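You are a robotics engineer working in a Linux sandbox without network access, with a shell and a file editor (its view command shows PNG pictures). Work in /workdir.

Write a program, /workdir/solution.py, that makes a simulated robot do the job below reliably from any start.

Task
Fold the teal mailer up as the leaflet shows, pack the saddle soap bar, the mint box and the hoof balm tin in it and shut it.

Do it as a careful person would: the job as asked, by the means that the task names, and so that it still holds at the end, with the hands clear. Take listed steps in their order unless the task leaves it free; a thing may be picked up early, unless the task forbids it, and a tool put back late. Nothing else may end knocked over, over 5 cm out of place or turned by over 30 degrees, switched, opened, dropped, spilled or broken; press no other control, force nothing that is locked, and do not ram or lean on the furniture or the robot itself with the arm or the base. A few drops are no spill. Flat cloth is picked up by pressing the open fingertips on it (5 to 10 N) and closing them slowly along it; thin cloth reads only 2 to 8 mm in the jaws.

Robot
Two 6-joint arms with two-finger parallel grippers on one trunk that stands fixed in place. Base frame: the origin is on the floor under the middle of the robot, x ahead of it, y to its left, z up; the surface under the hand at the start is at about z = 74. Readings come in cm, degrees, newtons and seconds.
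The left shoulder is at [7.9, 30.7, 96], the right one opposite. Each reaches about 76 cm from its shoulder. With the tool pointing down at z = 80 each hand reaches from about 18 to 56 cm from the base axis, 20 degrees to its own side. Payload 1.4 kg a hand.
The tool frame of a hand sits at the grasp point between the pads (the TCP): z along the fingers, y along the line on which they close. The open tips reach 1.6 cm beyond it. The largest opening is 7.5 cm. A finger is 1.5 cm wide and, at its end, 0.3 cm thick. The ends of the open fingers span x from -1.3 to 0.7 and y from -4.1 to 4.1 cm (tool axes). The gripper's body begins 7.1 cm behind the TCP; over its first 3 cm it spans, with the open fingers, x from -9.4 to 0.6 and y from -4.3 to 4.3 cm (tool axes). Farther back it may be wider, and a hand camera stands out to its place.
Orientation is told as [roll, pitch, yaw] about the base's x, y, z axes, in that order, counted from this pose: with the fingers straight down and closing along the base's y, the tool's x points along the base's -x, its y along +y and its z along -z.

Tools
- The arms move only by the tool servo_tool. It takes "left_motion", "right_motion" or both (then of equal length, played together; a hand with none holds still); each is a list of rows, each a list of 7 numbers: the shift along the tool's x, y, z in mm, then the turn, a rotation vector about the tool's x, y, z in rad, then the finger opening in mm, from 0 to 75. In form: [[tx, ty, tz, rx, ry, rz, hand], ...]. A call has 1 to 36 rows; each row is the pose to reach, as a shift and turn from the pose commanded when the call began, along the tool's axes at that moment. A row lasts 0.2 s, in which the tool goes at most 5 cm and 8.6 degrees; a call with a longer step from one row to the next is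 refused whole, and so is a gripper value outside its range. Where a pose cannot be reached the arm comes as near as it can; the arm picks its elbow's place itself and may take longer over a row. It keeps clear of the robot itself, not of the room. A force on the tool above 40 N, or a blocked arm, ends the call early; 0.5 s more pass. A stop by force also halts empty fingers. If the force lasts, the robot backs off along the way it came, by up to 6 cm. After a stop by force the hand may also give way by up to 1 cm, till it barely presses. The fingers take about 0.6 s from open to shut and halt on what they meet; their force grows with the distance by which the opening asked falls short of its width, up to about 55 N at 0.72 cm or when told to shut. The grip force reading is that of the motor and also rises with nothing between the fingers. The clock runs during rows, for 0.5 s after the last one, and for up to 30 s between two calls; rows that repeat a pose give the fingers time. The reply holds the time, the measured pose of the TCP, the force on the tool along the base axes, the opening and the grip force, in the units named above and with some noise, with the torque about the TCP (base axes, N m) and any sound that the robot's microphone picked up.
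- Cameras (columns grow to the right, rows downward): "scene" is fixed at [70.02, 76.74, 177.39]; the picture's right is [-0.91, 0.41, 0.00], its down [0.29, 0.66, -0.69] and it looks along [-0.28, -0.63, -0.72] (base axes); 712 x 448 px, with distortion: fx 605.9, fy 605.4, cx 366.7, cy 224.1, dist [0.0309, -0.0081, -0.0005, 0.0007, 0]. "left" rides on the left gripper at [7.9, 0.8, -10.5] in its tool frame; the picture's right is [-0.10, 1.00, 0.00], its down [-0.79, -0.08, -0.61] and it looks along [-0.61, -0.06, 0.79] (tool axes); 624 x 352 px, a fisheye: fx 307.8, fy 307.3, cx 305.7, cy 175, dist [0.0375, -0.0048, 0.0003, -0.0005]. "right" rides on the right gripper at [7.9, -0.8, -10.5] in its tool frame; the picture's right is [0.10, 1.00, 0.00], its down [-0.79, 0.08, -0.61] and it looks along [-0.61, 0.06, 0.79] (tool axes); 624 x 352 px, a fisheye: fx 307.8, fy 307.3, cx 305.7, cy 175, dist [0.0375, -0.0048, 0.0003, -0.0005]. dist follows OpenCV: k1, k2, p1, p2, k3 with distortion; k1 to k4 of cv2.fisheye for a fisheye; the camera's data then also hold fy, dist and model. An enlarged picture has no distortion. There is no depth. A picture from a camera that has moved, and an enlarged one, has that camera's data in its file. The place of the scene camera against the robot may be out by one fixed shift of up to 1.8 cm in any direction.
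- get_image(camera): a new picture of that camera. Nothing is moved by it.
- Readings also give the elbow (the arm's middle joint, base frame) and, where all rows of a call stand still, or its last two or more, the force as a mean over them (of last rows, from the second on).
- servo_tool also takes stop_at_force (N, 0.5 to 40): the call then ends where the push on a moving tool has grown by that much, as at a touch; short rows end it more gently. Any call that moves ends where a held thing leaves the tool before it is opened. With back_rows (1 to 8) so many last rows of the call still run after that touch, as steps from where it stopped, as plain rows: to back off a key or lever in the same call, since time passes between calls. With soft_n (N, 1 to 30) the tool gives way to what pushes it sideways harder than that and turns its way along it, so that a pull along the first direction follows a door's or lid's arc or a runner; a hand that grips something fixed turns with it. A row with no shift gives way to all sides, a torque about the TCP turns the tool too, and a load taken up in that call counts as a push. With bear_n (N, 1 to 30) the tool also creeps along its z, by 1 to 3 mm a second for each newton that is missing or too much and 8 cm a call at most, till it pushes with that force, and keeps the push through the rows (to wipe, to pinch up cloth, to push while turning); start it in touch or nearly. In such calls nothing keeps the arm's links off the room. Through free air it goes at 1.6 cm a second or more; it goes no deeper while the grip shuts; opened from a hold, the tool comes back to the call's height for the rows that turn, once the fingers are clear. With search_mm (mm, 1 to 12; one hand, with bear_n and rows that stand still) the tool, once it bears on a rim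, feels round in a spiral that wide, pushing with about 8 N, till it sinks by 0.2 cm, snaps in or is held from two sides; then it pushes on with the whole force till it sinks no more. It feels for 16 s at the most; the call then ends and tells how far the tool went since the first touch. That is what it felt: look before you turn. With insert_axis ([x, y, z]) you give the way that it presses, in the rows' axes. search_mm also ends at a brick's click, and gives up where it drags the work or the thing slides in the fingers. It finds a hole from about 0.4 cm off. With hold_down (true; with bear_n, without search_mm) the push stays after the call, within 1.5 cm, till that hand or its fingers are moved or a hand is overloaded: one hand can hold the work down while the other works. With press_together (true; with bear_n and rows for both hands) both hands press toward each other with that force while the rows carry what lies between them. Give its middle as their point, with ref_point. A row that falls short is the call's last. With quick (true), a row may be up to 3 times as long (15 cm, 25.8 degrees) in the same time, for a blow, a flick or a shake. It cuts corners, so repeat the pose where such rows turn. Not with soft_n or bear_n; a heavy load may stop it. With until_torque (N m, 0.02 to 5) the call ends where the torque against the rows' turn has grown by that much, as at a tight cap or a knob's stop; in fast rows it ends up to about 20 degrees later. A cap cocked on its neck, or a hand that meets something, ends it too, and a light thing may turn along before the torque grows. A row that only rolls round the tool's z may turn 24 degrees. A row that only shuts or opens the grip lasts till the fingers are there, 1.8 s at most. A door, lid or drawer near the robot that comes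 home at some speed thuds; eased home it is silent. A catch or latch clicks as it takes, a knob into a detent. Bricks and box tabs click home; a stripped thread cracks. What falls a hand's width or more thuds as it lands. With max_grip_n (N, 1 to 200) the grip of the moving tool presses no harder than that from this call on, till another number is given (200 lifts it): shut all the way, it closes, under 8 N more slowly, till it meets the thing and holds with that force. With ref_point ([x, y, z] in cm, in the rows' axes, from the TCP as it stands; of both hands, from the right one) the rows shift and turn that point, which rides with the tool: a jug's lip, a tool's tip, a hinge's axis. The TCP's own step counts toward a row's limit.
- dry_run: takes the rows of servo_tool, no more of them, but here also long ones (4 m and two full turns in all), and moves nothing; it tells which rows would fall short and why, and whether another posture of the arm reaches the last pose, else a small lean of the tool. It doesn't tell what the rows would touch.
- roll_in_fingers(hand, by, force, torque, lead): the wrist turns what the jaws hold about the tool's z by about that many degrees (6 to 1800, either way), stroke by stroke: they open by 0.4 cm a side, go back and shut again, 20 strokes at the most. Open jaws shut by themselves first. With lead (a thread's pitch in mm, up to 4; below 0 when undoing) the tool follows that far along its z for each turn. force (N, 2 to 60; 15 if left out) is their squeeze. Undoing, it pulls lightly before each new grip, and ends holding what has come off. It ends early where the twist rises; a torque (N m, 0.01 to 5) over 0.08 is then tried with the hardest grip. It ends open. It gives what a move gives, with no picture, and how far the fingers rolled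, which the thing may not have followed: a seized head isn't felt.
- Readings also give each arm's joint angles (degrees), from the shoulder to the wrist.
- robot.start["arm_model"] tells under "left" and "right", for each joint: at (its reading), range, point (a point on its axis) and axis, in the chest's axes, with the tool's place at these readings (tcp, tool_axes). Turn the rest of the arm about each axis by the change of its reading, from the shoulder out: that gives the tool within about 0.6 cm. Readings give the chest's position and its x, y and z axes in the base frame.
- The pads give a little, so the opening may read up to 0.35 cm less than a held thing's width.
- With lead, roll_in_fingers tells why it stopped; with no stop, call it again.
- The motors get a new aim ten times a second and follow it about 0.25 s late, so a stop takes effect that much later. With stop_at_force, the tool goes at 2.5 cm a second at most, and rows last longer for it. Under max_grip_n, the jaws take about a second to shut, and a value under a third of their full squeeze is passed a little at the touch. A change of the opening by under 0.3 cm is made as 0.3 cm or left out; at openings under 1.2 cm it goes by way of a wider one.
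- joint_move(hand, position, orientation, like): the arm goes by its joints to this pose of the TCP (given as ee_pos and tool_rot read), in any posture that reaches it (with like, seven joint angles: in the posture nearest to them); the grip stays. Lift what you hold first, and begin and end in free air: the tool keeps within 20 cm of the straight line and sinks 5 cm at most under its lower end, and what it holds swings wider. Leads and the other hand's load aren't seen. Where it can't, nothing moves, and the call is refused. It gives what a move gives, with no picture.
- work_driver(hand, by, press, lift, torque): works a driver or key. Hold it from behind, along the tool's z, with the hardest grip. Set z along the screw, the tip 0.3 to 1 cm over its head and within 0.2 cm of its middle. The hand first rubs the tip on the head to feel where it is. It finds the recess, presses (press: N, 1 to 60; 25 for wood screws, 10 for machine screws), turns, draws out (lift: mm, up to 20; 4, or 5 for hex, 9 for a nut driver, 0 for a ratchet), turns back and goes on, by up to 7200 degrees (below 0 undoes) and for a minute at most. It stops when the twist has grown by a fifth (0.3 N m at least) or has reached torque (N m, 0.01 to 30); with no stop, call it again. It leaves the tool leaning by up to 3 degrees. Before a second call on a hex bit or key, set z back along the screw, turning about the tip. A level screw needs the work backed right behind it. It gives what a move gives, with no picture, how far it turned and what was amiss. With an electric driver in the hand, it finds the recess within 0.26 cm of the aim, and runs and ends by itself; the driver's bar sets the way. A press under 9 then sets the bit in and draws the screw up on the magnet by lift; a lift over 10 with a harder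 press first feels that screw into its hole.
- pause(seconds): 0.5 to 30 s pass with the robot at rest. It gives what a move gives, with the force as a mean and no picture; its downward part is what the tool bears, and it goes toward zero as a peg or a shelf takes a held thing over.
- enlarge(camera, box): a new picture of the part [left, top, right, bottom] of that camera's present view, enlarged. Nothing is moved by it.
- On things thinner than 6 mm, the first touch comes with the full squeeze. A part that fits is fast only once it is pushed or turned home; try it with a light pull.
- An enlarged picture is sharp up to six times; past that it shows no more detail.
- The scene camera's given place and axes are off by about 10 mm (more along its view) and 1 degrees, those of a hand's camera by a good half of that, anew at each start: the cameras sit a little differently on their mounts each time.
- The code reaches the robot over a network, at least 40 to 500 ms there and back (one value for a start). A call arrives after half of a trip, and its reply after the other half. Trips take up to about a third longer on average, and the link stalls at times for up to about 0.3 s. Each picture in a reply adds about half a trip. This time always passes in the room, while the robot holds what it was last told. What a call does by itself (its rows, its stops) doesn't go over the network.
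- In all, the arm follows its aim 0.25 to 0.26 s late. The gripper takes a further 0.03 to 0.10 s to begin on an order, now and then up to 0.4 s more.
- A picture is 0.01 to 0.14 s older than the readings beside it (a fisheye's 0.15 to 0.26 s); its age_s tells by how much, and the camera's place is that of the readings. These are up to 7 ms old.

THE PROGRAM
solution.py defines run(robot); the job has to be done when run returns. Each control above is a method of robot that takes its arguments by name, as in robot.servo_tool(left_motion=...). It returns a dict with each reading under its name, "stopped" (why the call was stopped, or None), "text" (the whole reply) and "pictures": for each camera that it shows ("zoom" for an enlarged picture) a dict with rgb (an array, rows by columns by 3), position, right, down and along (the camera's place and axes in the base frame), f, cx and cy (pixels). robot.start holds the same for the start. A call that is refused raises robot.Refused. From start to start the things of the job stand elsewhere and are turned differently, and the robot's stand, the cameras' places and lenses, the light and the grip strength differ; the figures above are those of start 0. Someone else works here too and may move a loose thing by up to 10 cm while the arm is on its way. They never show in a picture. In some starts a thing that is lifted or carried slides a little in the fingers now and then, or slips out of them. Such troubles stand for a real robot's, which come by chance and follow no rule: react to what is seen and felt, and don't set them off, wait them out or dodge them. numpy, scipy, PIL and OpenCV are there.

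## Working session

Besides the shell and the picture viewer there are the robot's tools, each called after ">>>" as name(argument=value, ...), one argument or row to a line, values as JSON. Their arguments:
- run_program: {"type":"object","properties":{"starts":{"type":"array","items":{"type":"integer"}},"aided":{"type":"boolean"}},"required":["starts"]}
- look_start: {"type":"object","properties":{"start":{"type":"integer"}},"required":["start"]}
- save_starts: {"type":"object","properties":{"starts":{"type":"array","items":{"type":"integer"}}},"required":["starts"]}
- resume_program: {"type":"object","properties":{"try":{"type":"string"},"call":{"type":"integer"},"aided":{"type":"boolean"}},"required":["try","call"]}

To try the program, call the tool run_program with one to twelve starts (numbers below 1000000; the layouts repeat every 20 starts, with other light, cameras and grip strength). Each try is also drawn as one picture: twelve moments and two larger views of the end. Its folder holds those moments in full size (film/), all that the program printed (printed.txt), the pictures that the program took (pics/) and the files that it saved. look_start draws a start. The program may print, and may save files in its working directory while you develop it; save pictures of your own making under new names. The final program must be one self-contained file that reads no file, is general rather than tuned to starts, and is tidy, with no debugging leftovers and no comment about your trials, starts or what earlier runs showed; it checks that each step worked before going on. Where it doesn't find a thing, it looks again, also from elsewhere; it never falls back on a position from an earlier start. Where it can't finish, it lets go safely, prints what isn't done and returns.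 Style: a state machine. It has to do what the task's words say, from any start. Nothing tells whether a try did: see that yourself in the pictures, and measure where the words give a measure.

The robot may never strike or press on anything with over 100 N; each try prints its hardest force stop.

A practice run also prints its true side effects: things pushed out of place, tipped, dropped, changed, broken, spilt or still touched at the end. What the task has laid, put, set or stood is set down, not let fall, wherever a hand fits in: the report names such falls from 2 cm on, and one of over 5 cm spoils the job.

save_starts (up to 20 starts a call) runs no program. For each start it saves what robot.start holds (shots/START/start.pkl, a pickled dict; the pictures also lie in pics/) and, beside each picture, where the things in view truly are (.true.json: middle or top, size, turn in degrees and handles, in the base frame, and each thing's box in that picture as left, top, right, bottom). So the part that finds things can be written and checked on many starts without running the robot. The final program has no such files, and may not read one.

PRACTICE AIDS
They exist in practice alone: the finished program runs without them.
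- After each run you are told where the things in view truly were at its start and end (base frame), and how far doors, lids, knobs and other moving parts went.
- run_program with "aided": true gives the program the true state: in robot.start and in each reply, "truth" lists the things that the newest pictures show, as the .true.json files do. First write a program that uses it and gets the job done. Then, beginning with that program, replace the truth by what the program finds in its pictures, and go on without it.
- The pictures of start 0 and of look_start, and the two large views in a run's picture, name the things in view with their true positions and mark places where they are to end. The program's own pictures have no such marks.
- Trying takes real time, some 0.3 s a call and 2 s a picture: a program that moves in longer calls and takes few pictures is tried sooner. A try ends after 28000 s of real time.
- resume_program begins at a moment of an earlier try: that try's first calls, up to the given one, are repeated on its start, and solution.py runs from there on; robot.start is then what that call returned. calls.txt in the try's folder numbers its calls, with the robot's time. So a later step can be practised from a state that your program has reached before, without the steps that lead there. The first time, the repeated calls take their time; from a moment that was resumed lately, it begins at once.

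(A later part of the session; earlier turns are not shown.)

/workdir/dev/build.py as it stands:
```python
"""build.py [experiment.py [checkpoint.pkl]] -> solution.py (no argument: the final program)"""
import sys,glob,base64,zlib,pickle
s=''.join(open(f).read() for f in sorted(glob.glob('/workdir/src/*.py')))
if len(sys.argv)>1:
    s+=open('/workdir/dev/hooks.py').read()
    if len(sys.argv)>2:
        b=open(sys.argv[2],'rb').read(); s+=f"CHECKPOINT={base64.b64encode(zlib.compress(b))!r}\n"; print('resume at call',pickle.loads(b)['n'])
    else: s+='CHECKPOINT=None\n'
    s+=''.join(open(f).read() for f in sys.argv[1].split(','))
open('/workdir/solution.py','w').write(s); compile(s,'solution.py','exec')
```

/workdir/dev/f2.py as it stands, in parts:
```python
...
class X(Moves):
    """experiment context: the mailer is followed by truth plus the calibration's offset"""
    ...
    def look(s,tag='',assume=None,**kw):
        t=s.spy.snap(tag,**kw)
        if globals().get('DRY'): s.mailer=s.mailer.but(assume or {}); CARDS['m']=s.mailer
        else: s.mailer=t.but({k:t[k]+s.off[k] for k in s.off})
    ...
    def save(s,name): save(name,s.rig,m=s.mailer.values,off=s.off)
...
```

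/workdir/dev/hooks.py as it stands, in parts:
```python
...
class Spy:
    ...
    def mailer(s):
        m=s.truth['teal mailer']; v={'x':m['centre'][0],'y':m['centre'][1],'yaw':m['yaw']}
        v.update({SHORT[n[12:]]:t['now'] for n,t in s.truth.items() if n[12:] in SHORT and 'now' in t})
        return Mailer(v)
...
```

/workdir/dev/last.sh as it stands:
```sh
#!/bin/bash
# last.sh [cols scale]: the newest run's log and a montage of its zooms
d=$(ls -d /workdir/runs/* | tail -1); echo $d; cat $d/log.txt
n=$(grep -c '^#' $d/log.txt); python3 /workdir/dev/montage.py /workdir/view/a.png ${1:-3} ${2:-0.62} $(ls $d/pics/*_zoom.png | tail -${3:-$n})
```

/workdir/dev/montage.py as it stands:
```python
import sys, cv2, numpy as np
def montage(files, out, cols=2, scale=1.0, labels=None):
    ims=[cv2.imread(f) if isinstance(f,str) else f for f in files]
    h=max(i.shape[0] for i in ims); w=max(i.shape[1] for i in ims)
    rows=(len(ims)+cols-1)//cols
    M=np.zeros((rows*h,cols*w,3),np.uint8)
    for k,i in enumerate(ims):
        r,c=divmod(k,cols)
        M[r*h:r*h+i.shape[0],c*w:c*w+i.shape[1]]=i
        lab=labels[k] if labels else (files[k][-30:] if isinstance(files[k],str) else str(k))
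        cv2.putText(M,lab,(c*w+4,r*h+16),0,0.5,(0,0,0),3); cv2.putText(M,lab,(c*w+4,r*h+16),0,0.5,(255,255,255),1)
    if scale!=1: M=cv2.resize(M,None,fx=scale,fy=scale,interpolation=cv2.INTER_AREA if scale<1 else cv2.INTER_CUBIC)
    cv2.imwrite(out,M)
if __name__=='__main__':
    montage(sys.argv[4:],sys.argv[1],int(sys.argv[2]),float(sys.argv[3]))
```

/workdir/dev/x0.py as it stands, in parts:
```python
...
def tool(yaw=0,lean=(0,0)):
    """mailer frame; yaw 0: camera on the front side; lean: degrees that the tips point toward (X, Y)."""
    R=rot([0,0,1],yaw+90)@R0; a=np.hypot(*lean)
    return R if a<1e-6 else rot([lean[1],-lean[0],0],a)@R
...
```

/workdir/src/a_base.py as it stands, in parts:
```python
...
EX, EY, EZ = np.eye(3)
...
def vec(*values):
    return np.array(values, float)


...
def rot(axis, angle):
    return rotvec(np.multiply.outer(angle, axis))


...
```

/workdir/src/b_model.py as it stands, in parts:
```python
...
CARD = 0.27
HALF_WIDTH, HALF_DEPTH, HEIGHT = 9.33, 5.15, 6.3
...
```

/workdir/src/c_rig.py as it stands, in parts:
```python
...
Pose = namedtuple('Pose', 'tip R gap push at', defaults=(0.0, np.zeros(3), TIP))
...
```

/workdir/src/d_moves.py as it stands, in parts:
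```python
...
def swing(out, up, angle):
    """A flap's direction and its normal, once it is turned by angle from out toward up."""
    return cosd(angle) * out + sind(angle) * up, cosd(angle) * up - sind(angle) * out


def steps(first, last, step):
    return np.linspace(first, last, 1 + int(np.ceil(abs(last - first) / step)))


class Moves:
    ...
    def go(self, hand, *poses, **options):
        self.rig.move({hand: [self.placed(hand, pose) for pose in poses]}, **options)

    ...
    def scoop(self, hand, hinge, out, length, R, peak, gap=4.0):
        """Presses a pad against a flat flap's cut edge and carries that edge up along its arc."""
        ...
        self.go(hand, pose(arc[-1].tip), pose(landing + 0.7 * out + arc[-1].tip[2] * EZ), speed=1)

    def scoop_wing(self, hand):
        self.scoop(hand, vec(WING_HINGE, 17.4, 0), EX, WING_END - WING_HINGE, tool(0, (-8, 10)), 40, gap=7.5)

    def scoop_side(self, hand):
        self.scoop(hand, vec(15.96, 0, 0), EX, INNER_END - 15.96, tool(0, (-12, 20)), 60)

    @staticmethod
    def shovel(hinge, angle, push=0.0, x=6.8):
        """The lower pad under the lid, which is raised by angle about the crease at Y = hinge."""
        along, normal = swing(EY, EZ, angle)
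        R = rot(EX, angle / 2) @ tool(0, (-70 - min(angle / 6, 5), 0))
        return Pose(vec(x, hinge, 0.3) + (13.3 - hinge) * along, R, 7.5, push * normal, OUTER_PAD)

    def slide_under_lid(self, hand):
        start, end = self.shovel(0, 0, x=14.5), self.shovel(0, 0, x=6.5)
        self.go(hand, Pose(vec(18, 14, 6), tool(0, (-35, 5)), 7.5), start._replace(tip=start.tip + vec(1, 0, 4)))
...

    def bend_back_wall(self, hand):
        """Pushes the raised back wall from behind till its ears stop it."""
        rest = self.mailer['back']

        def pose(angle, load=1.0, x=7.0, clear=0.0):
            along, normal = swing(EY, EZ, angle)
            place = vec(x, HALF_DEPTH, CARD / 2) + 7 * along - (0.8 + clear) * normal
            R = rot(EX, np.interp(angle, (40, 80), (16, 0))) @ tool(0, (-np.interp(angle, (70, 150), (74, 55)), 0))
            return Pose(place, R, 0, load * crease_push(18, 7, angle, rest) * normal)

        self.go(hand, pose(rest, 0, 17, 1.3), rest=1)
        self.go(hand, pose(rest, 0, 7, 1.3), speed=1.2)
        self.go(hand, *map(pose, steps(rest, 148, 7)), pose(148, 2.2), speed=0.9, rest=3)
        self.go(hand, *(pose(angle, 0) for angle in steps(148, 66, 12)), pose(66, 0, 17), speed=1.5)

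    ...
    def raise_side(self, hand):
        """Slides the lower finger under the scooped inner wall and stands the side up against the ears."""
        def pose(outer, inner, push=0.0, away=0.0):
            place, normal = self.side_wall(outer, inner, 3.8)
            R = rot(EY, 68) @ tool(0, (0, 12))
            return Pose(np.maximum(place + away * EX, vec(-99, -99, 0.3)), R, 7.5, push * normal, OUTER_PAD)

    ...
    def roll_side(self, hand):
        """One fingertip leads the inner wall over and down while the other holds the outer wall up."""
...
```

>>> resume_program(
  try="032_start7",
  call=95,
  aided=true,
)

```text
start 7: the program ran to its end; ended at 298 s after 47 calls; force stops 0; side effects: prize box is still touched; picture: runs/035_start7/film.png
truly, at the start (base frame, cm): teal mailer middle [38.3, -1.0, 74.1], turned -90.0 degrees; saddle soap bar middle [64.7, 21.2, 74.9], turned -48.0 degrees; teal mailer inside top [38.7, -1.0, 74.3], turned -90.0 degrees; mint box middle [52.5, 30.1, 74.8], turned 78.0 degrees; hoof balm tin middle [36.5, -51.7, 74.9], turned 162.0 degrees; teal mailer right front ear middle [30.0, -12.2, 74.1], turned to -0.0 degrees (shut 90.0, open 0.0); teal mailer right outer wall middle [38.2, -13.5, 74.1], turned to -0.0 degrees (shut 90.0, open 0.0); teal mailer right wall top middle [38.2, -17.0, 74.1], turned to -0.0 degrees (shut 90.0, open 0.0); teal mailer left front ear middle [30.2, 10.3, 74.1], turned to -0.0 degrees (shut 90.0, open 0.0); teal mailer front wall middle [30.0, -1.0, 74.1], turned to 0.0 degrees (shut 90.0, open 0.0); teal mailer right inner wall middle [38.2, -20.4, 74.1], turned to -0.0 degrees (shut 90.0, open 0.0); teal mailer left outer wall middle [38.3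, 11.5, 74.1], turned to -0.0 degrees (shut 90.0, open 0.0); teal mailer left wall top middle [38.3, 15.0, 74.1], turned to -0.0 degrees (shut 90.0, open 0.0); teal mailer left inner wall middle [38.4, 18.4, 74.1], turned to -0.0 degrees (shut 90.0, open 0.0); teal mailer right back ear middle [46.4, -12.3, 74.1], turned to 0.0 degrees (shut 90.0, open 0.0); teal mailer left back ear middle [46.5, 10.2, 74.1], turned to 0.0 degrees (shut 90.0, open 0.0)
truly, at the end (base frame, cm): teal mailer middle [37.7, 0.2, 74.1], turned -89.0 degrees; saddle soap bar middle [64.7, 21.2, 74.9], turned -48.0 degrees; teal mailer inside top [38.1, 0.2, 74.3], turned -89.0 degrees; mint box middle [52.5, 30.1, 74.8], turned 78.0 degrees; hoof balm tin middle [36.5, -51.7, 74.9], turned 162.0 degrees; teal mailer front wall middle [30.9, 0.1, 76.8], turned to 59.8 degrees (shut 90.0, open 0.0); teal mailer right front ear middle [33.1, -8.8, 77.9], turned to 93.5 degrees (shut 90.0, open 0.0); teal mailer back wall middle [44.6, 0.3, 76.8], turned to 55.9 degrees (shut 90.0, open 0.0); teal mailer left outer wall middle [37.5, 12.7, 74.2], turned to 0.0 degrees (shut 90.0, open 0.0); teal mailer right back ear middle [42.8, -9.1, 77.9], turned to 80.1 degrees (shut 90.0, open 0.0); teal mailer left front ear middle [30.8, 11.3, 76.7], turned to -0.9 degrees (shut 90.0, open 0.0); teal mailer left back ear middle [44.4, 11.5, 76.6], turned to -0.7 degrees (shut 90.0, open 0.0); teal mailer right outer wall middle [37.9, -12.3, 74.2], turned to 0.0 degrees (shut 90.0, open 0.0); teal mailer left wall top middle [37.4, 16.1, 74.2], turned to -0.3 degrees (shut 90.0, open 0.0); teal mailer right lid wing middle [48.8, -10.1, 83.8], turned to 15.4 degrees (shut 90.0, open 0.0); teal mailer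 right wall top middle [37.9, -15.8, 74.2], turned to -0.1 degrees (shut 90.0, open 0.0)
truly, parts that move: teal mailer right front ear turns from 90 (shut) to 0 (open) degrees: -0 at the start, -4 to 172 on the way, 93.5 at the end; teal mailer right outer wall turns from 90 (shut) to 0 (open) degrees: -0 at the start, -0 to 2.9 on the way, 0 at the end; teal mailer right wall top turns from 90 (shut) to 0 (open) degrees: -0 at the start, -0.1 to 0.8 on the way, -0.1 at the end; teal mailer left front ear turns from 90 (shut) to 0 (open) degrees: -0 at the start, -3.9 to 1.2 on the way, -0.9 at the end; teal mailer front wall turns from 90 (shut) to 0 (open) degrees: 0 at the start, 0 to 138.2 on the way, 59.8 at the end; teal mailer right inner wall turns from 90 (shut) to 0 (open) degrees: -0 at the start, -0.1 to 0.8 on the way, 0 at the end; teal mailer left outer wall turns from 90 (shut) to 0 (open) degrees: -0 at the start, -0 to 5 on the way, 0 at the end; teal mailer left wall top turns from 90 (shut) to 0 (open) degrees: -0 at the start, -0.3 to 0.1 on the way, -0.3 at the end
```

```bash
cd /workdir; dev/last.sh 5 0.45
```

```text
/workdir/runs/035_start7
#100 t215 held M(37.6,-0.1,-89) tilt0 front=76 back=73 tuck~-2 lfe=-1 lbe=-1 lw=-1 rfe=-1 rbe=-1 rw~15 ? tuck
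#104 t224 r[ 6.  -5.1  2.4] e[-0.  -0.7  0. ] g0.0 M(37.6,-0.1,-89) tilt0 front=56 back=73 tuck~-2 lfe=-1 lbe=-1 lw~-1 rfe=172 rbe=-1 rw~15 ? tuck
#106 t227  M(37.6,-0.1,-89) tilt0 front=60 back=73 tuck~-2 lfe=-1 lbe=-1 lw~-1 rfe=94 rbe=-1 rw~15 ? lid,tuck
#110 t237 r[6.3 5.1 2.6] e[0.3 0.6 0.2] g0.0 M(37.6,-0.1,-89) tilt0 front=60 back=53 tuck~-2 lfe=-1 lbe=-1 lw~-1 rfe=94 rbe=149 rw=15 ? lid,tuck
#112 t242  M(37.6,-0.1,-89) tilt0 front=60 back=56 tuck~-2 lfe=-1 lbe=-1 lw~-1 rfe=94 rbe=80 rw~15 ? lid,tuck
saved ears call 112
#116 t249 r[23.  -0.4  0.1] e[ 0.1 -0.4 -0.1] g4.0 M(37.6,-0.1,-89) tilt0 front=60 back=56 tuck~-2 lfe=-1 lbe=-1 lw~-1 rfe=94 rbe=80 rw~15 ? lid,tuck
#118 t252 r[22.5 -0.4  0.1] e[ 0.3 -0.4  0. ] g4.1 M(37.6,-0.1,-89) tilt0 front=60 back=56 tuck~-2 lfe=-1 lbe=-1 lw~-1 rfe=94 rbe=80 rw~15 ? lid,tuck
#120 t260 r[17.7 -1.2  4.8] e[-1.4 -1.2 -0.7] g4.0 M(37.6,-0.1,-89) tilt0 front=60 back=56 tuck~-2 lfe=-1 lbe=-1 lw~-1 rfe=94 rbe=80 rw~15 rt=1 ri=1 ? lid,tuck
#122 t263  M(37.6,-0.1,-89) tilt0 front=60 back=56 tuck~-2 lfe=-1 lbe=-1 lw~-1 rfe=94 rbe=80 rw~15 rt=1 ri=1 ? lid,tuck
saved scooped call 122
#125 t268 r[23.9  0.3  0.1] e[ 0.2  0.3 -0.2] g7.2 M(37.6,-0.1,-89) tilt0 front=60 back=56 tuck~-2 lfe=-1 lbe=-1 lw~-1 rfe=94 rbe~80 rw~15 rt=1 ri=1 ? tuck
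#127 t271 r[22.5  1.9 -0.1] e[ 2.4  1.9 -0.4] g7.3 M(37.7,0.2,-89) tilt0 front=60 back=56 tuck~-2 lfe=-1 lbe=-1 lw~-1 rfe=94 rbe=80 rw~15 ? lid,tuck
#129 t278 r[ 5.8 -0.4  8.3] e[ 0.  -0.4 -0.7] g7.2 M(37.7,0.2,-89) tilt0 front=60 back=56 tuck~-2 lfe=-1 lbe=-1 lw~-1 rfe=94 rbe=80 rw=15 ? tuck
#131 t281  M(37.7,0.2,-89) tilt0 front=60 back=56 tuck~-2 lfe=-1 lbe=-1 lw~-1 rfe=94 rbe=80 rw~15 ? tuck
saved raised call 131
#134 t287 r[ 5.6 -0.8  8.1] e[ 0.  -0.8 -1. ] g7.2 M(37.7,0.2,-89) tilt0 front=60 back=56 tuck~-2 lfe=-1 lbe=-1 lw~-1 rfe=94 rbe=80 rw~15 ? lid,tuck
#136 t290 r[ 3.7 -0.   5.6] e[-1.7 -0.   1. ] g4.7 M(37.7,0.2,-89) tilt0 front=60 back=56 tuck~-2 lfe=-1 lbe=-1 lw~-1 rfe=94 rbe=80 rw=15 ? lid,tuck
#138 t293 r[5.5 0.6 3.5] e[-2.4  0.6  1. ] g1.5 M(37.7,0.2,-89) tilt0 front=60 back=56 tuck~-2 lfe=-1 lbe=-1 lw~-1 rfe=94 rbe=80 rw=15 ? lid,tuck
#140 t295 r[5.9 0.6 3.3] e[-2.6  0.6  0.8] g0.8 M(37.7,0.2,-89) tilt0 front=60 back=56 tuck~-2 lfe=-1 lbe=-1 lw~-1 rfe=94 rbe=80 rw=15 ? lid,tuck
#142 t298  M(37.7,0.2,-89) tilt0 front=60 back=56 tuck~-2 lfe=-1 lbe=-1 lw~-1 rfe=94 rbe=80 rw=15 ? lid,tuck
saved rolled call 142
```

View /workdir/view/a.png

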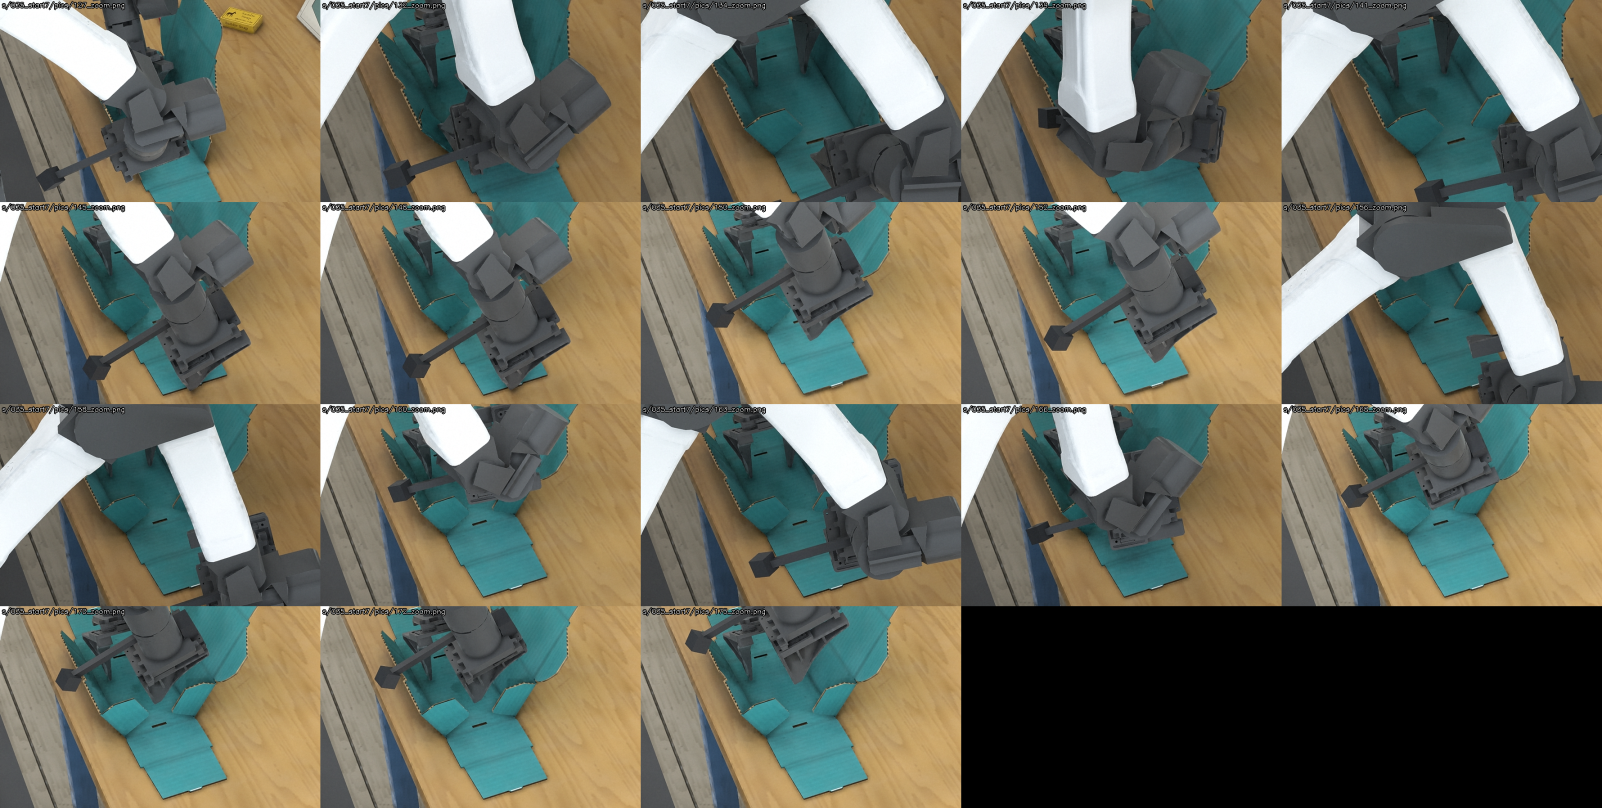

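```bash
cd /workdir; sed -n '/^@logged/,$p' runs/030_start7/solution.py | tail -30; sed -n '/def scoop(/,/def scoop_wing/p' runs/030_start7/solution.py; cat runs/030_start7/log.txt | cut -c1-170
```

```text
@logged
def run(robot):
    x=X(robot); x.look(assume={'front':0}); lp=x.rig.hands['left'].pose
    for name,hinge,out,L,R,gap,N,angles in (('front',vec(5,-5.15,0),-EY,6.24,tool(90,(-42,12)),4,11,(5,8,11,15,22)),('front',vec(5,-5.15,0),-EY,6.24,tool(90,(-42,24)),2.5,9,(5,8,11,15,22)),('right inner',vec(15.96,2.8,0),EX,6.25,tool(0,(-12,20)),4,6,(5,10,20,35,55))):
        at=TIP+np.sign(out@R[:,1])*gap/2*EY; pose=lambda p,f=NO_PUSH:Pose(p,R,gap,f,at); edge=hinge+L*out; land=edge+.6*out
        def st(t):
            tipzoom(x,'right',12); m=x.spy.mailer(); print('#',t,f'{x.spy.time:.1f}',x.where('right'),[m[k] for k in (('front',) if name=='front' else ('right outer','right top','right inner'))],x.rig.reply.get('right_contact_force'))
        def arc(a): al,no=swing(out,EZ,a); return pose(hinge+fl+L*al,-N*al+min(a/20,1)*no*.7)
        x.go('right',pose(land+5*EZ)); x.go('right',pose(land+EZ),pose(land+.3*EZ),pose(land+.3*EZ,-2*EZ),speed=.6,rest=2); fl=x.where('right')[2]*EZ; print('floor',fl)
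        x.rig.move({'left':[lp._replace(push=lp.push+x.mailer.R@out*N*.5)]})
        x.go('right',pose(edge+fl,-2*out-2*EZ),pose(edge+fl,-(N+1)*out-2*EZ),speed=.3,rest=3); st('push')
        x.go('right',arc(0))
        for a in angles:
            x.go('right',arc(a),speed=.5,rest=2); st(a)
            if a>10 and x.spy.mailer()[name]<1.5 and not globals().get('DRY'): break
        x.go('right',arc(a)._replace(push=NO_PUSH),pose(land+5*EZ)); x.rig.move({'left':[lp]}); x.look('')
    x.save('side')
    def scoop(self, hand, hinge, out, length, R, peak, gap=4.0):
        """Presses a pad against a flat flap's cut edge and carries that edge up along its arc."""
        def pose(place, push=NO_PUSH):
            return Pose(place, R, gap, push, TIP + np.sign(out @ R[:, 1]) * gap / 2 * EY)

        edge = hinge + length * out
        landing = edge + 0.7 * out
        self.go(hand, pose(landing + 4 * EZ))
        self.go(hand, pose(landing + EZ), pose(landing + 0.2 * EZ), pose(landing + 0.2 * EZ, -3 * EZ),
                speed=0.6, rest=2)
        floor = self.where(hand)[2] * EZ
        self.go(hand, pose(edge + floor, -2 * out - 3 * EZ), pose(edge + floor, -8 * out - 3 * EZ), speed=0.3, rest=2)
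        arc = []
        for angle in steps(0, peak, 4):
            along, normal = swing(out, EZ, angle)
            arc.append(pose(hinge + floor + length * along, -6 * along + min(angle / 20, 1) * normal))
        self.go(hand, *arc, speed=0.4, rest=2)
        self.go(hand, pose(arc[-1].tip), pose(landing + 0.7 * out + arc[-1].tip[2] * EZ), speed=1)

    def scoop_front_wall(self, hand):
        self.scoop(hand, vec(6.5, -HALF_DEPTH, 0), -EY, FRONT_END - HALF_DEPTH, tool(90, (-27, 12)), 42)

    def bend_front_wall(self, hand):
        """Takes the raised edge on the finger's side, then bends the wall over with the tip."""
        hinge, rest = vec(3, -HALF_DEPTH, CARD / 2), self.mailer['front']

        def pose(angle, load=1.0):
            along, normal = swing(-EY, EZ, angle)
            if angle < 80:
                place, push = hinge + (FRONT_END - HALF_DEPTH) * along - vec(0, 0.65, 2), 3 * EY
            else:
                place, push = hinge + 4.3 * along - 0.5 * normal, 1.2 * crease_push(18, 4.3, angle, rest) * normal
            return Pose(np.maximum(place, vec(-99, -99, 0.3)), tool(90, (0, 8)), 0, load * push)

        first = pose(rest, 0)
        self.go(hand, first._replace(tip=first.tip + vec(0, -1.2, 3)), first._replace(tip=first.tip - 1.2 * EY),
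                speed=1.2, rest=1)
        self.go(hand, first, *map(pose, steps(rest, 90, 6)), speed=0.7)
        self.go(hand, *map(pose, steps(90, 146, 7)), pose(146, 1.6), speed=0.7, rest=3)
        last = pose(62, 0)
        self.go(hand, *(pose(angle, 0) for angle in steps(146, 62, 12)), last._replace(tip=last.tip + 6 * EZ),
                speed=1.2)


# ================================================================ development hooks
import sys, pickle, base64, time, traceback, zlib
np.set_printoptions(precision=2, suppress=True, linewidth=170)
SHORT={'front wall':'front','back wall':'back','lid':'lid','tuck flap':'tuck'}
for _h in HANDS:
    SHORT.update({f'{_h} front ear':f'{_h} front ear',f'{_h} back ear':f'{_h} back ear',f'{_h} lid wing':f'{_h} wing',f'{_h} outer wall':f'{_h} outer',f'{_h} wall top':f'{_h} top',f'{_h} inner wall':f'{_h} inner'})
def abbr(n): return ''.join(w[0] for w in n.split()) if ' ' in n else n
class Spy:
    """Counts calls and keeps the newest truth."""
    def __init__(s,robot,n=0):
        s.robot=robot; s.n=n; s.start=robot.start; s.Refused=robot.Refused; s.truth={}; s.take(robot.start); s.time=robot.start.get('time',0); s.scene=robot.start['pictures'].get('scene')
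    def take(s,r):
        s.new={t['name']:t for t in r.get('truth',[]) or []}; s.truth.update(s.new); s.time=r.get('time',getattr(s,'__dict__').get('time',0))
    def __getattr__(s,name):
        def call(**kw):
            r=getattr(s.robot,name)(**kw); s.n+=1
            if r.get('pictures'): s.take(r)
            s.time=r.get('time',s.time)
            extra=[l for l in r['text'].splitlines() if any(w in l.lower() for w in ('sound','click','heard','thud','short','could not','left the'))]
            if r.get('stopped') or extra: print('   !',s.n,r.get('stopped'),[e[:200] for e in extra])
            return r
        return call
    def mailer(s):
        m=s.truth['teal mailer']; v={'x':m['centre'][0],'y':m['centre'][1],'yaw':m['yaw']}
        v.update({SHORT[n[12:]]:t['now'] for n,t in s.truth.items() if n[12:] in SHORT and 'now' in t})
        return Mailer(v)
    def snap(s,tag='',at=(0,3,4),half=17):
        c=s.scene; d=s.mailer().world(at)-c['position']; z=d@c['along']; u=c['cx']+c['f']*(d@c['right'])/z; v=c['cy']+c['f']*(d@c['down'])/z; r=half*c['f']/z
        s.enlarge(camera='scene',box=[int(b) for b in (max(0,u-r*1.5),max(0,v-r),min(712,u+r*1.5),min(448,v+r))])
        m=s.mailer(); seen={SHORT.get(n[12:]) for n in s.new}
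        print(f"#{s.n} t{s.time:.0f} {tag} M({m['x']},{m['y']},{m['yaw']:.0f}) tilt{s.truth['teal mailer'].get('tilt')}",' '.join(f"{abbr(k)}{'=' if k in seen else '~'}{m[k]:.0f}" for k in NAMES[1:] if abs(m[k])>0.6),'?',','.join(abbr(k) for k in ('front','back','lid','tuck') if k not in seen))
        return m
def save(name,rig,**more):
    spy=rig.robot; rig.robot=None; reply=rig.reply; rig.reply={k:v for k,v in reply.items() if k!='pictures'}
    scene={k:v for k,v in spy.scene.items() if k!='rgb'}
    open(f'ck_{name}.pkl','wb').write(pickle.dumps(dict(n=spy.n,hands={h:a.__dict__|{'pose':tuple(a.pose)} for h,a in rig.hands.items()},reply=rig.reply,sounds=rig.sounds,scene=scene,truth=spy.truth,more=more)))
    rig.robot=spy; rig.reply=reply; print('saved',name,'call',spy.n)
def restore(robot):
    d=pickle.loads(zlib.decompress(base64.b64decode(CHECKPOINT))); rig=Rig.__new__(Rig); rig.robot=Spy(robot,d['n']); rig.robot.scene=d['scene']; rig.robot.truth=d['truth']
    rig.reply=d['reply']; rig.sounds=d['sounds']; rig.hands={}
    for h,a in d['hands'].items():
        rig.hands[h]=Hand.__new__(Hand); rig.hands[h].__dict__.update(a); rig.hands[h].pose=Pose(*a['pose'])
    return rig,d['more']
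def report(rig,m,hand,tag=''):
    p=rig.at(hand); w=rig.hands[hand].pose
    print(f"  {tag} {hand[0]} tip={m.local(p.tip)} e={(p.tip-w.tip)@m.R} dR={(logrot(p.R@w.R.T)@m.R).round(0)} g={p.gap}")
def keep_view(rig,hand,tag):
    v=rig.view(hand); m=rig.robot.mailer()
    pickle.dump(dict(hand=hand,picture=dict(rgb=v.rgb,f=v.focal[0],fy=v.focal[1],cx=v.centre[0],cy=v.centre[1],dist=v.lens[:-1][::-1]),q=v.q,lead=v.lead,pose=(v.eye,v.axes),truth=m.values),open(f'view_{rig.robot.n:03d}_{tag}.pkl','wb'))
    return v
def logged(body):
    def run(robot):
        out=sys.stdout; sys.stdout=open('log.txt','w',buffering=1)
        try: body(robot)
        except Exception: print(traceback.format_exc()[-900:])
        finally: sys.stdout=out
    return run
CHECKPOINT=b'eJzNWntcE1e+D4+oxQeKj6JrNbY+qEIaAgJpxZkurEERW8FHrSINMDHJhgTzUMC1y0XxVp2utkx9bW/bW+3Dq4Wu1tfqZbLtuorPUtfSlv34wJaKiFhtr7Z2L3tmzjmTSSYzpu394+YPksz5nXN+3+/vcX6/E6qjX3lQr+JfK5kEOsLB5K6n1RaTo9TNcA+i7ZTZAz+5raUUM6MHvOhelMvldLkZepjDW1ZeqS0qcboobZnX7rGaXC5TJUP3K3JRJU6H2+PylniYOoZW85IM3dtRCkXqmFxVLZMVUcz8O5PPJORG5MbVMpa+tLrUU1lOcVMizRnM2hfgaBQdMYWZNWsWvz//J1flYYrXZm00z39m2b0hF9hX/jjqi/PPdxLP5lE3DnWrfNMfevOJXbnfEA9/OHToY/lfEc8/nLczqvMaoUKvv24cs/fUpu3spPnpcVtb/k5UfTyjq/HJS8Tu6Ibc0csuCnIDjm2LdI5uIca2zfy3C+ajhCpuydV7Pa3sAf0HqkbXGaLwuCe/23OSGGF2NjWoa1kGqAXIokwexhJj6c+BtMRiiFHgy4Nrs+JfyOu9pfzV0eTel32pf1t9DSh3s3XLrbE+bnKIWblRa/h5OX8cMPqLKt0hduo363d/p+1g8+akHH955RV299CWd6d81k1sGLBg86aJH7Bt//1D1RF9PdtY1Nq68dUF7Kk9m9Z+xVxhr9XqIic+1UFw+6xh6GiHqYxiLNF0lMlaJqPukEA7WOJDWSE+snVf2akTJJnt/nrVn1TjyLFTyJFk4mxSCZAeAGo9W9ZNRexhZ56/eWdZXjdRWDl8+qaIJra1IW3lk+duEBOGLTj62EMbiTNpDSv6TWhmu/aN+O095mO2YmI3SVafYIvrWn4/X3eDxYDslKk0BJBekHdd/sFRtZ2zPyPM/OsW0bK9PDOmpZNI4V+d7OlT3Os6gd+hMcudbopJCE0PABG/9ovuSV9XZpMT/pnc/m5mLLltK/fKvy/4IzXzDuR+8Hui4bZmyu6ebqKnPjv2Vp6LPfyspVC/v5P4iP9ew9bz4xfZHv51ke21aEjK+LdfOrJr5jNXq/Z38uCNZDz0V3k1VSFfGXJOJzMLgvuep8bD0BFLZegGc3W5H727MG7/VHL2rRt/sLyTTca/3vHo0g8WkJd8L+qOv5dCPnKg/WTR8KfJt2f0/Y/V/Wbymnhptcu6xMInHUuv3AhLb+n6cdCcG+vWt387PKmLMHc0Vxz+/Gsiu+nRYT+88z17hmlevXZoNxvf1XbnbFMXsfpMH1XnloE+jGG1oe7N0o1vsf+1I42YRDQTb6YPok5aLxHq8Vu2vbX/lBD78+vcfV74rIt4btVzz7fcO8z61q283rTvMzbH1f7Rk99dZt94a/69Hucb7NTFK8YtSG/mDWEZKR/2l2L/tyHq7GiyZ+Vr+trHrrI77x517hw87r5h/2lt3pCaPQeJUV/cLi9K7GDPfzKGdKy6wr5+8q7vw8+7iZoGza5BI/cSi8YwI96f3UCsXbzA0v8piiXPnzjmefUKu6ZtX9L06TjsLRMtlGXSL4n2u20v7ux5Zwo54s7QH489OM43i5xw7YnyOYoOXw1w3Nr+8Y8nf7eNnbjuhTlr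ZnezZPczlzIHnSDMCUVLB13sZLt2Hl+6aypLJH+7zuH0XiDWR1WP2Wq+yB6KPDP3ouYoe/Cy+qk7z3WiaLdk3jfQWRTorEygC++85tkyMR4eKZuHn+joMzeTbLVkRTTcexg52/1JOZtdd2L9f+4gXrwZG2Gf2c3q6gYsrBh/gshuvLBq+9rrbLPjrzMTde8R9ZWnDFWH/kHscvXfN7zlH2zW4ZWr//JmE7tnWWTC7k9xFhiolAU2y2YBlUo+C4SaFZgFLItDWwLA073vYRIHf5tFXtr6P/M9rXHkoztfbr+tLiZvXtEsbvrVQLKu0bH5QXsBuaHv1k9eyzPCHMAlAarcXslXHr3dHmd5OVXKzKKjPVSFh3nmTqRK5bGWUY9r9BmTtYYYrkgpoqgikKgf1yxMMWgzMhI1qdq09ERN+mRtSkohlPA4nfYil9MDZJJ0WiCSpDdoU8GbIVmrRzKgaPGYSjxFZqerhIKCaYkaMJ6o0adrDcJKrqVeNKwzgBV02pREDficjATMVscSylW0xFT+uCZNq0sJeIrWBuLwsc1pdXg0JscSO8Xrn6ydDNTn9wQyYHddKvc52cA9T0vlVZ6cpk1Fe1H2YudyME+v105O5sUMnHQyYAag4pOpnxx9hnYyNz8Z4ALvGcna1DQsJOYHjCdzBGVwwDLStSlYKJggXlk9pyYgId2/lIigNB5HKi+hExYSU5SiNRgCHwsc6dHzYJIytMC6KdwfyFFqqtbAGR1ok57G/U1K1WszBPyIowytgYeVrk0D0smAshRkMg2/gVtjstudyzUmjcfrcmhMxU6vR+OxUBqOmwluTZXGaQbLpPF7JiVngPfCmBIL5fZoAL9Wj9XpQKBTIFxgCQMwhAFLmSp49QFtOqQ5+KPTpRYmahZCIOgZ9yAJjmGI4GEhqHE4z2eM5NILfG6j+4q8nylkEoxk1s3tLTGZS41kXP2QqsvGeiOZf37UwdmdtRTdPyAQeHG2g4/lbUZfJsyWRt88Piuepug4aUzAOVdgIjUSt9EH8ol2fjKF9IEOAIUPxGSWA42M7Dk8azWn1pAVFB0bFC0AVzyv6mh6kCRkGCNOP2hQ7BMQOlHNjxvJbAQKzzCSz/bjQRnJFCzz9HAEfCbUi6JFAQXXS6vZsCjhu4/ApM5aoNd1I7noB6R6P3FkQekp6yBQ3zgjx3yOkZxTyD3IpOgBgSHGy/vGIj58U2Yi3eaeQ5oMDhFt/CTiLgaEkbGQebOgkpj7eo7MUQeNxA5IuZF9DT6h6IHBcQjIj4Uw6ThpMDJGogmSikel9GctgIyS/SX0F49EEOPwkwIN/OD7Dda/ryhY4YJjmjmF8o2+J95HPr24DryX76Bo7U+LWrjeLLS5zwydABgmMHoha4gjI8sg1sj5PcAPPtwAXMQfx5wsb5KbaFUBLfF4WlvnyKwkihv2Pw2W44dZJCuVoyhaDRpoj4XbiO/B+X6N7uuhTHZNmclqp1wM3auEcnhc0NxkNnJp9vopRHf+GkQuaOCrkJQeWYcciz4Q53AERFWaljMgA/hgnIFkY/eATp2OMTudnGeVF1XBNfJxFOXXwalermBvo2PdptJSO6VxO03lmmKTi7F8ycs/nYgUmowzRv4hfnPK0s4LjMQaD8JK/YjSkOWq0ZcDKbF05Kos14IUuB2gQJyIHY3VwV9b0FFAc8QQCjURQwgA0iMRZUFyFHJLbnvEB9qiTxnn+MXOCgxuBol0mYr4J/P3Biw6Ci86ENv4HmIcrE4WVMuDuw45QDv3tzidZkCrvUzjsTrw9r9G2/umf463D+R2CI45/EHMLVlKhsvtr8Tc8vEHIg18XA7iDyuTje07QTA0jY4TdZlzGQgb4NUgTMF7tKnCCjOHEBosOhr8MUKry63LUMb0Lz4GIxL8O8oBkob/hHjAbfF6ipzlFAxpcl51UOwhSEPFkIpNJb8NAGOUxFMB9B/KFhUBdkFIbGrwhQ9mrD4riXVbbyRDToO+ESJIbQ9E8Ji+53e1xeAZcsoPl9iDR0D5w844HjkeDnWyYBoirDd3zQdTd6BoAua2AMYsZQoNljiD0qQ/c3XDo14EVlhVg01XUAB9CoJl0Xl2f7ABzsefFBqzC5yPYrhEOyphBAzY+WzD+PV5KRLp5JuEwxJLySAVrIkrF38J40dKIGv6HgleFSIlDm0N06wjJGaVACVxohmnCBTXFQmCSijZyZlUEoesFCiJt9TIAL0ZrkmHiYFCjOLowxvhCke0UWjtBesoRN+TNDoAcN0bFH3Ihcw/J/o45TXcUYNzIYmY0gbnwnDpDwFAyIFJAoAA+tmw/UwKwG4t1SwHRR8GkIPd7BFs87kofYjdLAfDnIA1mosolXOz0+WwnFPKHDm4YBcqg7kk4oLHiefeH2ds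AE5rqYAO7SCEtx/dz8/uRndwdp8zWJzwwvevkdKEF+K4RRh8E4XDRNHFpKkslIvhRccKgRcYI03hupi0YrA6HMEQsPvo0SIhc5kgldoeXtIOL5jwqo+pgvcOGynlpXu5nV7uNzPQn6vdoCCn+JurPkJXIX8nDIM5nlwxpN54ecZCH3+zNobirw3xVbj8bLflpa7fEV1E/0tJG9+4+zmLlYI/XJQ6lyttve79yx2v7PmYbRj35arXTrexjtTqA2TNVfgTltpkd3J5QHb298nt9eO+PId+S2kn4scXqLe//CWcHWEGzWRNN4+NjiypAN+WdeJvleCbPQp9M3PfatBYdKnVHQquGu6ZMPShpq+IHa8TNW3HthzeVM3+uPObT/KKSfbYnw++2OvmNCIAPqg2Syk7aJBcplKrCXxQm5ZQRW7Qx/5pfEfF3//5rRe3V5ytApqq///NlrTPAjrbNnBxIBmxvYR9V74Js9VhGfk+zPYKFxG4FbNtAt9yVbbNeKK0aQjZiwl6/uxGza+rpFdDKuJ2TdSpCdv6H/l5ke/f/HvJt3BwU9zFKfCCe7ngNk7QLei5X8FfIwWlHZ5fQfkmDymI+rxwDKdYawvqKkr5lZcvyiU9iEJlrtA9KpTnAd2jfIWOukdcoofRPd7ndBY4Uhbzk6Rwjh8Un25/DuMcPxLGOd4YcLqx8qdbYDcCEQh1rihRKokF5U2kuU8XDPUn2VhQMfCGQFhc8OpAG7M/wcZKjZhgYSUhv30VGrZ94TVsId1AqWET3IDEW0obtsaAhk3JDeR6NYEHOQERB1hXaT8XGpxCPyeAU+jnGgPqbSVwIaJUVKdyEE/KBLNIzHZaiDvshKmSO7DgjCeIpgV3cybbWTEpzWEE/jmJAsnDg1a1nQ/onT5VIEXxti/0IRAsJcpvsteC4Tp2CNvLXwdC2wswlWyv0MYLIBVkRBBJpIS02/8/gCjt9hsDun0liIpdmIIlxc4thSlt10SZTKld+wVs4FWl7dovOtCEa1PlA00QCzzQpsG6CRQ4OK/JXrJOw7XQJOE+NjGMAuf4bPg7GEZhZLv536MWBR5+giKP4JMVX7biww/dtoZz+ClcLivEhSDjdxj5O2ixwyhdP4d2GIXr5yOSvaXXz40B189KDiPzG4HAgsy4iAH5nxFCF3cKF00CNIWfEXhows8IStAkV2P+NjJ4xA9H4d7s58NRuDcL/xxXuNFU8FlBRgRR/uJT5LNKF5+hfVbh4vNIML0hLj7DP9VCZK8AKk5KStcgIX81Y1wAwfnGC/rgGLohjV/fJBxpcyEpsoXM0Q/hP1dIk5q/kDG+jVZ9WFgV24EvZEgt1EmxkAmIT48XxKfZbgpoXmQkAtN8DvZQwe3nGyBCSZrPQWqLRFG/rpjm5eMkIM3nIKr9oTIPuR1O8/AcSAkjzXvp6DKnC95XRpTxb2q+eGeEiKOjuZzGCAmFjuLSgWiYI0y06YCgJkg42uG/H/mPCNFxBGsqzu/8P+HG+KtJ0dM+/FOu8vK3cjH+akX0byqxwVcS/v5+QNB57tckBrWuvCrYu9B/pmBdhB0egI8DlekragxEekdUMJY+dC93ickONqxjLPqsPk/nlXz9l9RsklnD5DN0RCVjWx6pUnEjr5547yXjlTYWjvAXhcJY18XmrL+9Mc/Hj3npKKfZzIe0F4wLQqr9e5vyEk4SvJBthXioOHrqsphz54hQa6sGa7RHDBfhmNfr1f4LMm+5Hw=='
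def standby(): return Pose(vec(25,-6,18),tool(),0.)
class X(Moves):
    """experiment context: the mailer is followed by truth plus the calibration's offset"""
    def __init__(s,robot):
        rig,more=restore(robot); super().__init__(rig,Mailer(more['m'])); s.spy=rig.robot; t=s.spy.mailer(); s.trace=None
        s.off=more.get('off') or {k:s.mailer[k]-t[k] for k in ('x','y','yaw')}
    def look(s,tag='',assume=None,**kw):
        t=s.spy.snap(tag,**kw)
        if globals().get('DRY'): s.mailer=s.mailer.but(assume or {}); CARDS['m']=s.mailer
        else: s.mailer=t.but({k:t[k]+s.off[k] for k in s.off})
    def go(s,hand,*poses,**o):
        super().go(hand,*poses,**o)
        if s.trace is not None and (np.abs(poses[-1].push).max()>0 or s.trace.get('all')):
            s.spy.snap(f'{hand[0]}{s.where(hand).round(1)} e{(s.where(hand)-poses[-1].tip).round(1)} g{s.rig.at(hand).gap:.1f}',**{k:v for k,v in s.trace.items() if k not in('all','tip')})
            if s.trace.get('tip'): tipzoom(s,hand,s.trace['tip']); print('#tip')
    def save(s,name): save(name,s.rig,m=s.mailer.values,off=s.off)
def tipzoom(x,h,half=30):
    a=x.rig.hands[h]; p=a.seat[1].T@(a.pose.at-a.seat[0]); off=np.hypot(*p[:2]); u,v=vec(306,175)+308*p[:2]/off*np.arctan2(off,p[2])
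    x.spy.enlarge(camera=h,box=[int(u-half*1.5),int(v-half),int(u+half*1.5),int(v+half)])
@logged
def run(robot):
    x=X(robot); x.look(assume={'front':0}); lp=x.rig.hands['left'].pose
    for name,hinge,out,L,R,gap,N,angles in (('front',vec(5,-5.15,0),-EY,6.24,tool(90,(-42,12)),4,11,(5,8,11,15,22)),('front',vec(5,-5.15,0),-EY,6.24,tool(90,(-42,24)),2.5,9,(5,8,11,15,22)),('right inner',vec(15.96,2.8,0),EX,6.25,tool(0,(-12,20)),4,6,(5,10,20,35,55))):
        at=TIP+np.sign(out@R[:,1])*gap/2*EY; pose=lambda p,f=NO_PUSH:Pose(p,R,gap,f,at); edge=hinge+L*out; land=edge+.6*out
        def st(t):
            tipzoom(x,'right',12); m=x.spy.mailer(); print('#',t,f'{x.spy.time:.1f}',x.where('right'),[m[k] for k in (('front',) if name=='front' else ('right outer','right top','right inner'))],x.rig.reply.get('right_contact_force'))
        def arc(a): al,no=swing(out,EZ,a); return pose(hinge+fl+L*al,-N*al+min(a/20,1)*no*.7)
        x.go('right',pose(land+5*EZ)); x.go('right',pose(land+EZ),pose(land+.3*EZ),pose(land+.3*EZ,-2*EZ),speed=.6,rest=2); fl=x.where('right')[2]*EZ; print('floor',fl)
        x.rig.move({'left':[lp._replace(push=lp.push+x.mailer.R@out*N*.5)]})
        x.go('right',pose(edge+fl,-2*out-2*EZ),pose(edge+fl,-(N+1)*out-2*EZ),speed=.3,rest=3); st('push')
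        x.go('right',arc(0))
        for a in angles:
            x.go('right',arc(a),speed=.5,rest=2); st(a)
            if a>10 and x.spy.mailer()[name]<1.5 and not globals().get('DRY'): break
        x.go('right',arc(a)._replace(push=NO_PUSH),pose(land+5*EZ)); x.rig.move({'left':[lp]}); x.look('')
    x.save('side')
#140 t286  M(40.2,-0.9,-91) tilt0 front=1 back=76 lid=1 tuck~-1 lfe=1 lbe=-2 rbe~-2 rw~15 ? tuck
floor [0.   0.   0.47]
# push 295.4 [  5.25 -10.47   0.59] [0.0] [-13.0, -3.0, 4.7]
# 5 298.4 [ 3.73 -3.35  5.45] [1.0] [1.2, 0.6, -0.6]
# 8 300.1 [ 3.83 -3.2   5.51] [1.0] [0.0, 2.4, -2.9]
# 11 301.9 [ 3.93 -3.18  5.79] [1.0] [1.6, 0.6, -2.8]
#155 t306  M(40.6,-0.8,-89) tilt0 front=1 back=76 lid=1 tuck~-1 lfe=1 lbe=-2 rbe~-2 rw~15 ? tuck
floor [0.   0.   0.43]
# push 314.7 [ 4.61 -5.74  3.81] [1.0] [-0.8, -0.2, 1.3]
# 5 317.6 [ 4.26 -5.26  4.99] [1.0] [1.5, 0.6, -3.5]
# 8 319.4 [ 4.38 -5.4   5.28] [1.0] [-0.4, 0.7, -3.5]
# 11 321.2 [ 4.47 -5.52  5.43] [1.0] [0.1, 1.3, -3.6]
#170 t325  M(40.6,-0.8,-89) tilt0 front=1 back=76 lid=1 tuck~-1 lfe=1 lbe=-2 rbe~-2 rw~15 ? tuck
floor [0.   0.   0.13]
# push 336.3 [22.66  2.44  0.11] [0.1, -0.1, 0.0] [-3.0, -8.2, 9.6]
# 5 339.2 [22.27  2.43  0.36] [1.4, -0.1, 0.0] [-0.2, -6.5, -2.7]
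# 10 341.1 [22.27  2.4   0.81] [2.1, 1.5, 1.2] [0.0, -6.2, -2.8]
# 20 343.3 [22.04  2.4   1.98] [2.1, 6.5, 6.4] [-1.6, -6.7, -1.9]
# 35 345.7 [21.54  2.37  3.25] [1.0, 14.0, 13.8] [-1.0, -7.2, -1.2]
# 55 348.3 [20.3   2.29  4.75] [-0.0, 16.5, 31.5] [0.1, -5.4, 1.9]
#189 t352  M(40.6,-0.8,-89) tilt0 front=1 back=76 lid~1 tuck~-1 lfe=1 lbe=-2 rbe=-2 rw=15 rt=2 ri=11 ? lid,tuck
saved side call 189
```

```bash
cd /workdir
python3 - <<'EOF'
s=open('src/d_moves.py').read()
s=s.replace("self.scoop(hand, vec(15.96, 0, 0)","self.scoop(hand, vec(15.96, 2.8, 0)")
s=s.replace('''    def bend_back_wall(self, hand):
        """Pushes the raised back wall from behind till its ears stop it."""''','''    def bend_back_wall(self, hand, peak=148, press=2.2):
        """Pushes the raised back wall from behind till its ears stop it."""''')
s=s.replace('''steps(rest, 148, 7)), pose(148, 2.2), speed=0.9, rest=3)
        self.go(hand, *(pose(angle, 0) for angle in steps(148, 66, 12))''','''steps(rest, peak, 7)), pose(peak, press), speed=0.9, rest=3)
        self.go(hand, *(pose(angle, 0) for angle in steps(peak, 66, 12))''')
s=s.replace('''    @staticmethod
    def side_wall(''','''    def right_front_wall(self, hand):
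        """Pushes the front wall upright again after the ears have tipped it out."""
        def pose(angle, push=0.0, away=0.0):
            along, normal = swing(-EY, EZ, angle)
            place = vec(7.8 + away, -HALF_DEPTH, CARD / 2) + 4 * along - 1.1 * normal
            return Pose(place, tool(0, (-61, 0)), 0, push * normal)

        self.go(hand, pose(45, 0, 6), pose(45))
        self.go(hand, pose(70, 0.5), pose(92, 1.5), speed=0.8, rest=2)
        self.go(hand, pose(60), pose(60, 0, 9), speed=1.5)

    @staticmethod
    def side_wall(''')
s=s.replace("R = rot(EY, 68) @ tool(0, (0, 12))\n            return Pose(np.maximum(place + away * EX,","R = rot(EY, 68) @ tool(0, (0, 12))\n            return Pose(np.maximum(place + vec(away, 0, 0),")
open('src/d_moves.py','w').write(s)
EOF
cat > dev/g13.py <<'EOF'
@logged
def run(robot):
    x=X(robot); x.look(assume={'front':60,'back':56,'right front ear':94,'right back ear':80}); x.trace=dict(at=(4,0,3),half=12)
    x.bend_back_wall('right',92,1); x.look('',{'back':75},**x.trace); x.right_front_wall('right');  x.look('',{'front':75},**x.trace); x.save('upright'); x.trace=dict(at=(9,0,4),half=14)
    x.go('right',Pose(vec(22,0,8),tool(0,(-30,20)),4)); x.scoop_side('right'); x.look('',{'right inner':12},**x.trace); x.save('scooped')
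    if x.mailer['right inner']<5: return
    x.raise_side('right'); x.look('',{'right outer':47,'right top':15,'right inner':15},**x.trace); x.save('raised')
    x.roll_side('right'); x.look('',{'right outer':90,'right top':90,'right inner':90},**x.trace); x.save('rolled')
EOF
python3 dev/build.py dev/f2.py,dev/g13.py runs/035_start7/ck_ears.pkl; CARDS='lid,right wing,left wing,tuck' python3 dev/dry.py
```

```text
resume at call 112
time 67
okbend_back_wall:701 card -0.1@5/12 rfinger/right wing
bend_back_wall:702 card -0.1@3/11 rfinger/right wing
right_front_wall:749 platform 1.1@10/11 rcamera
```

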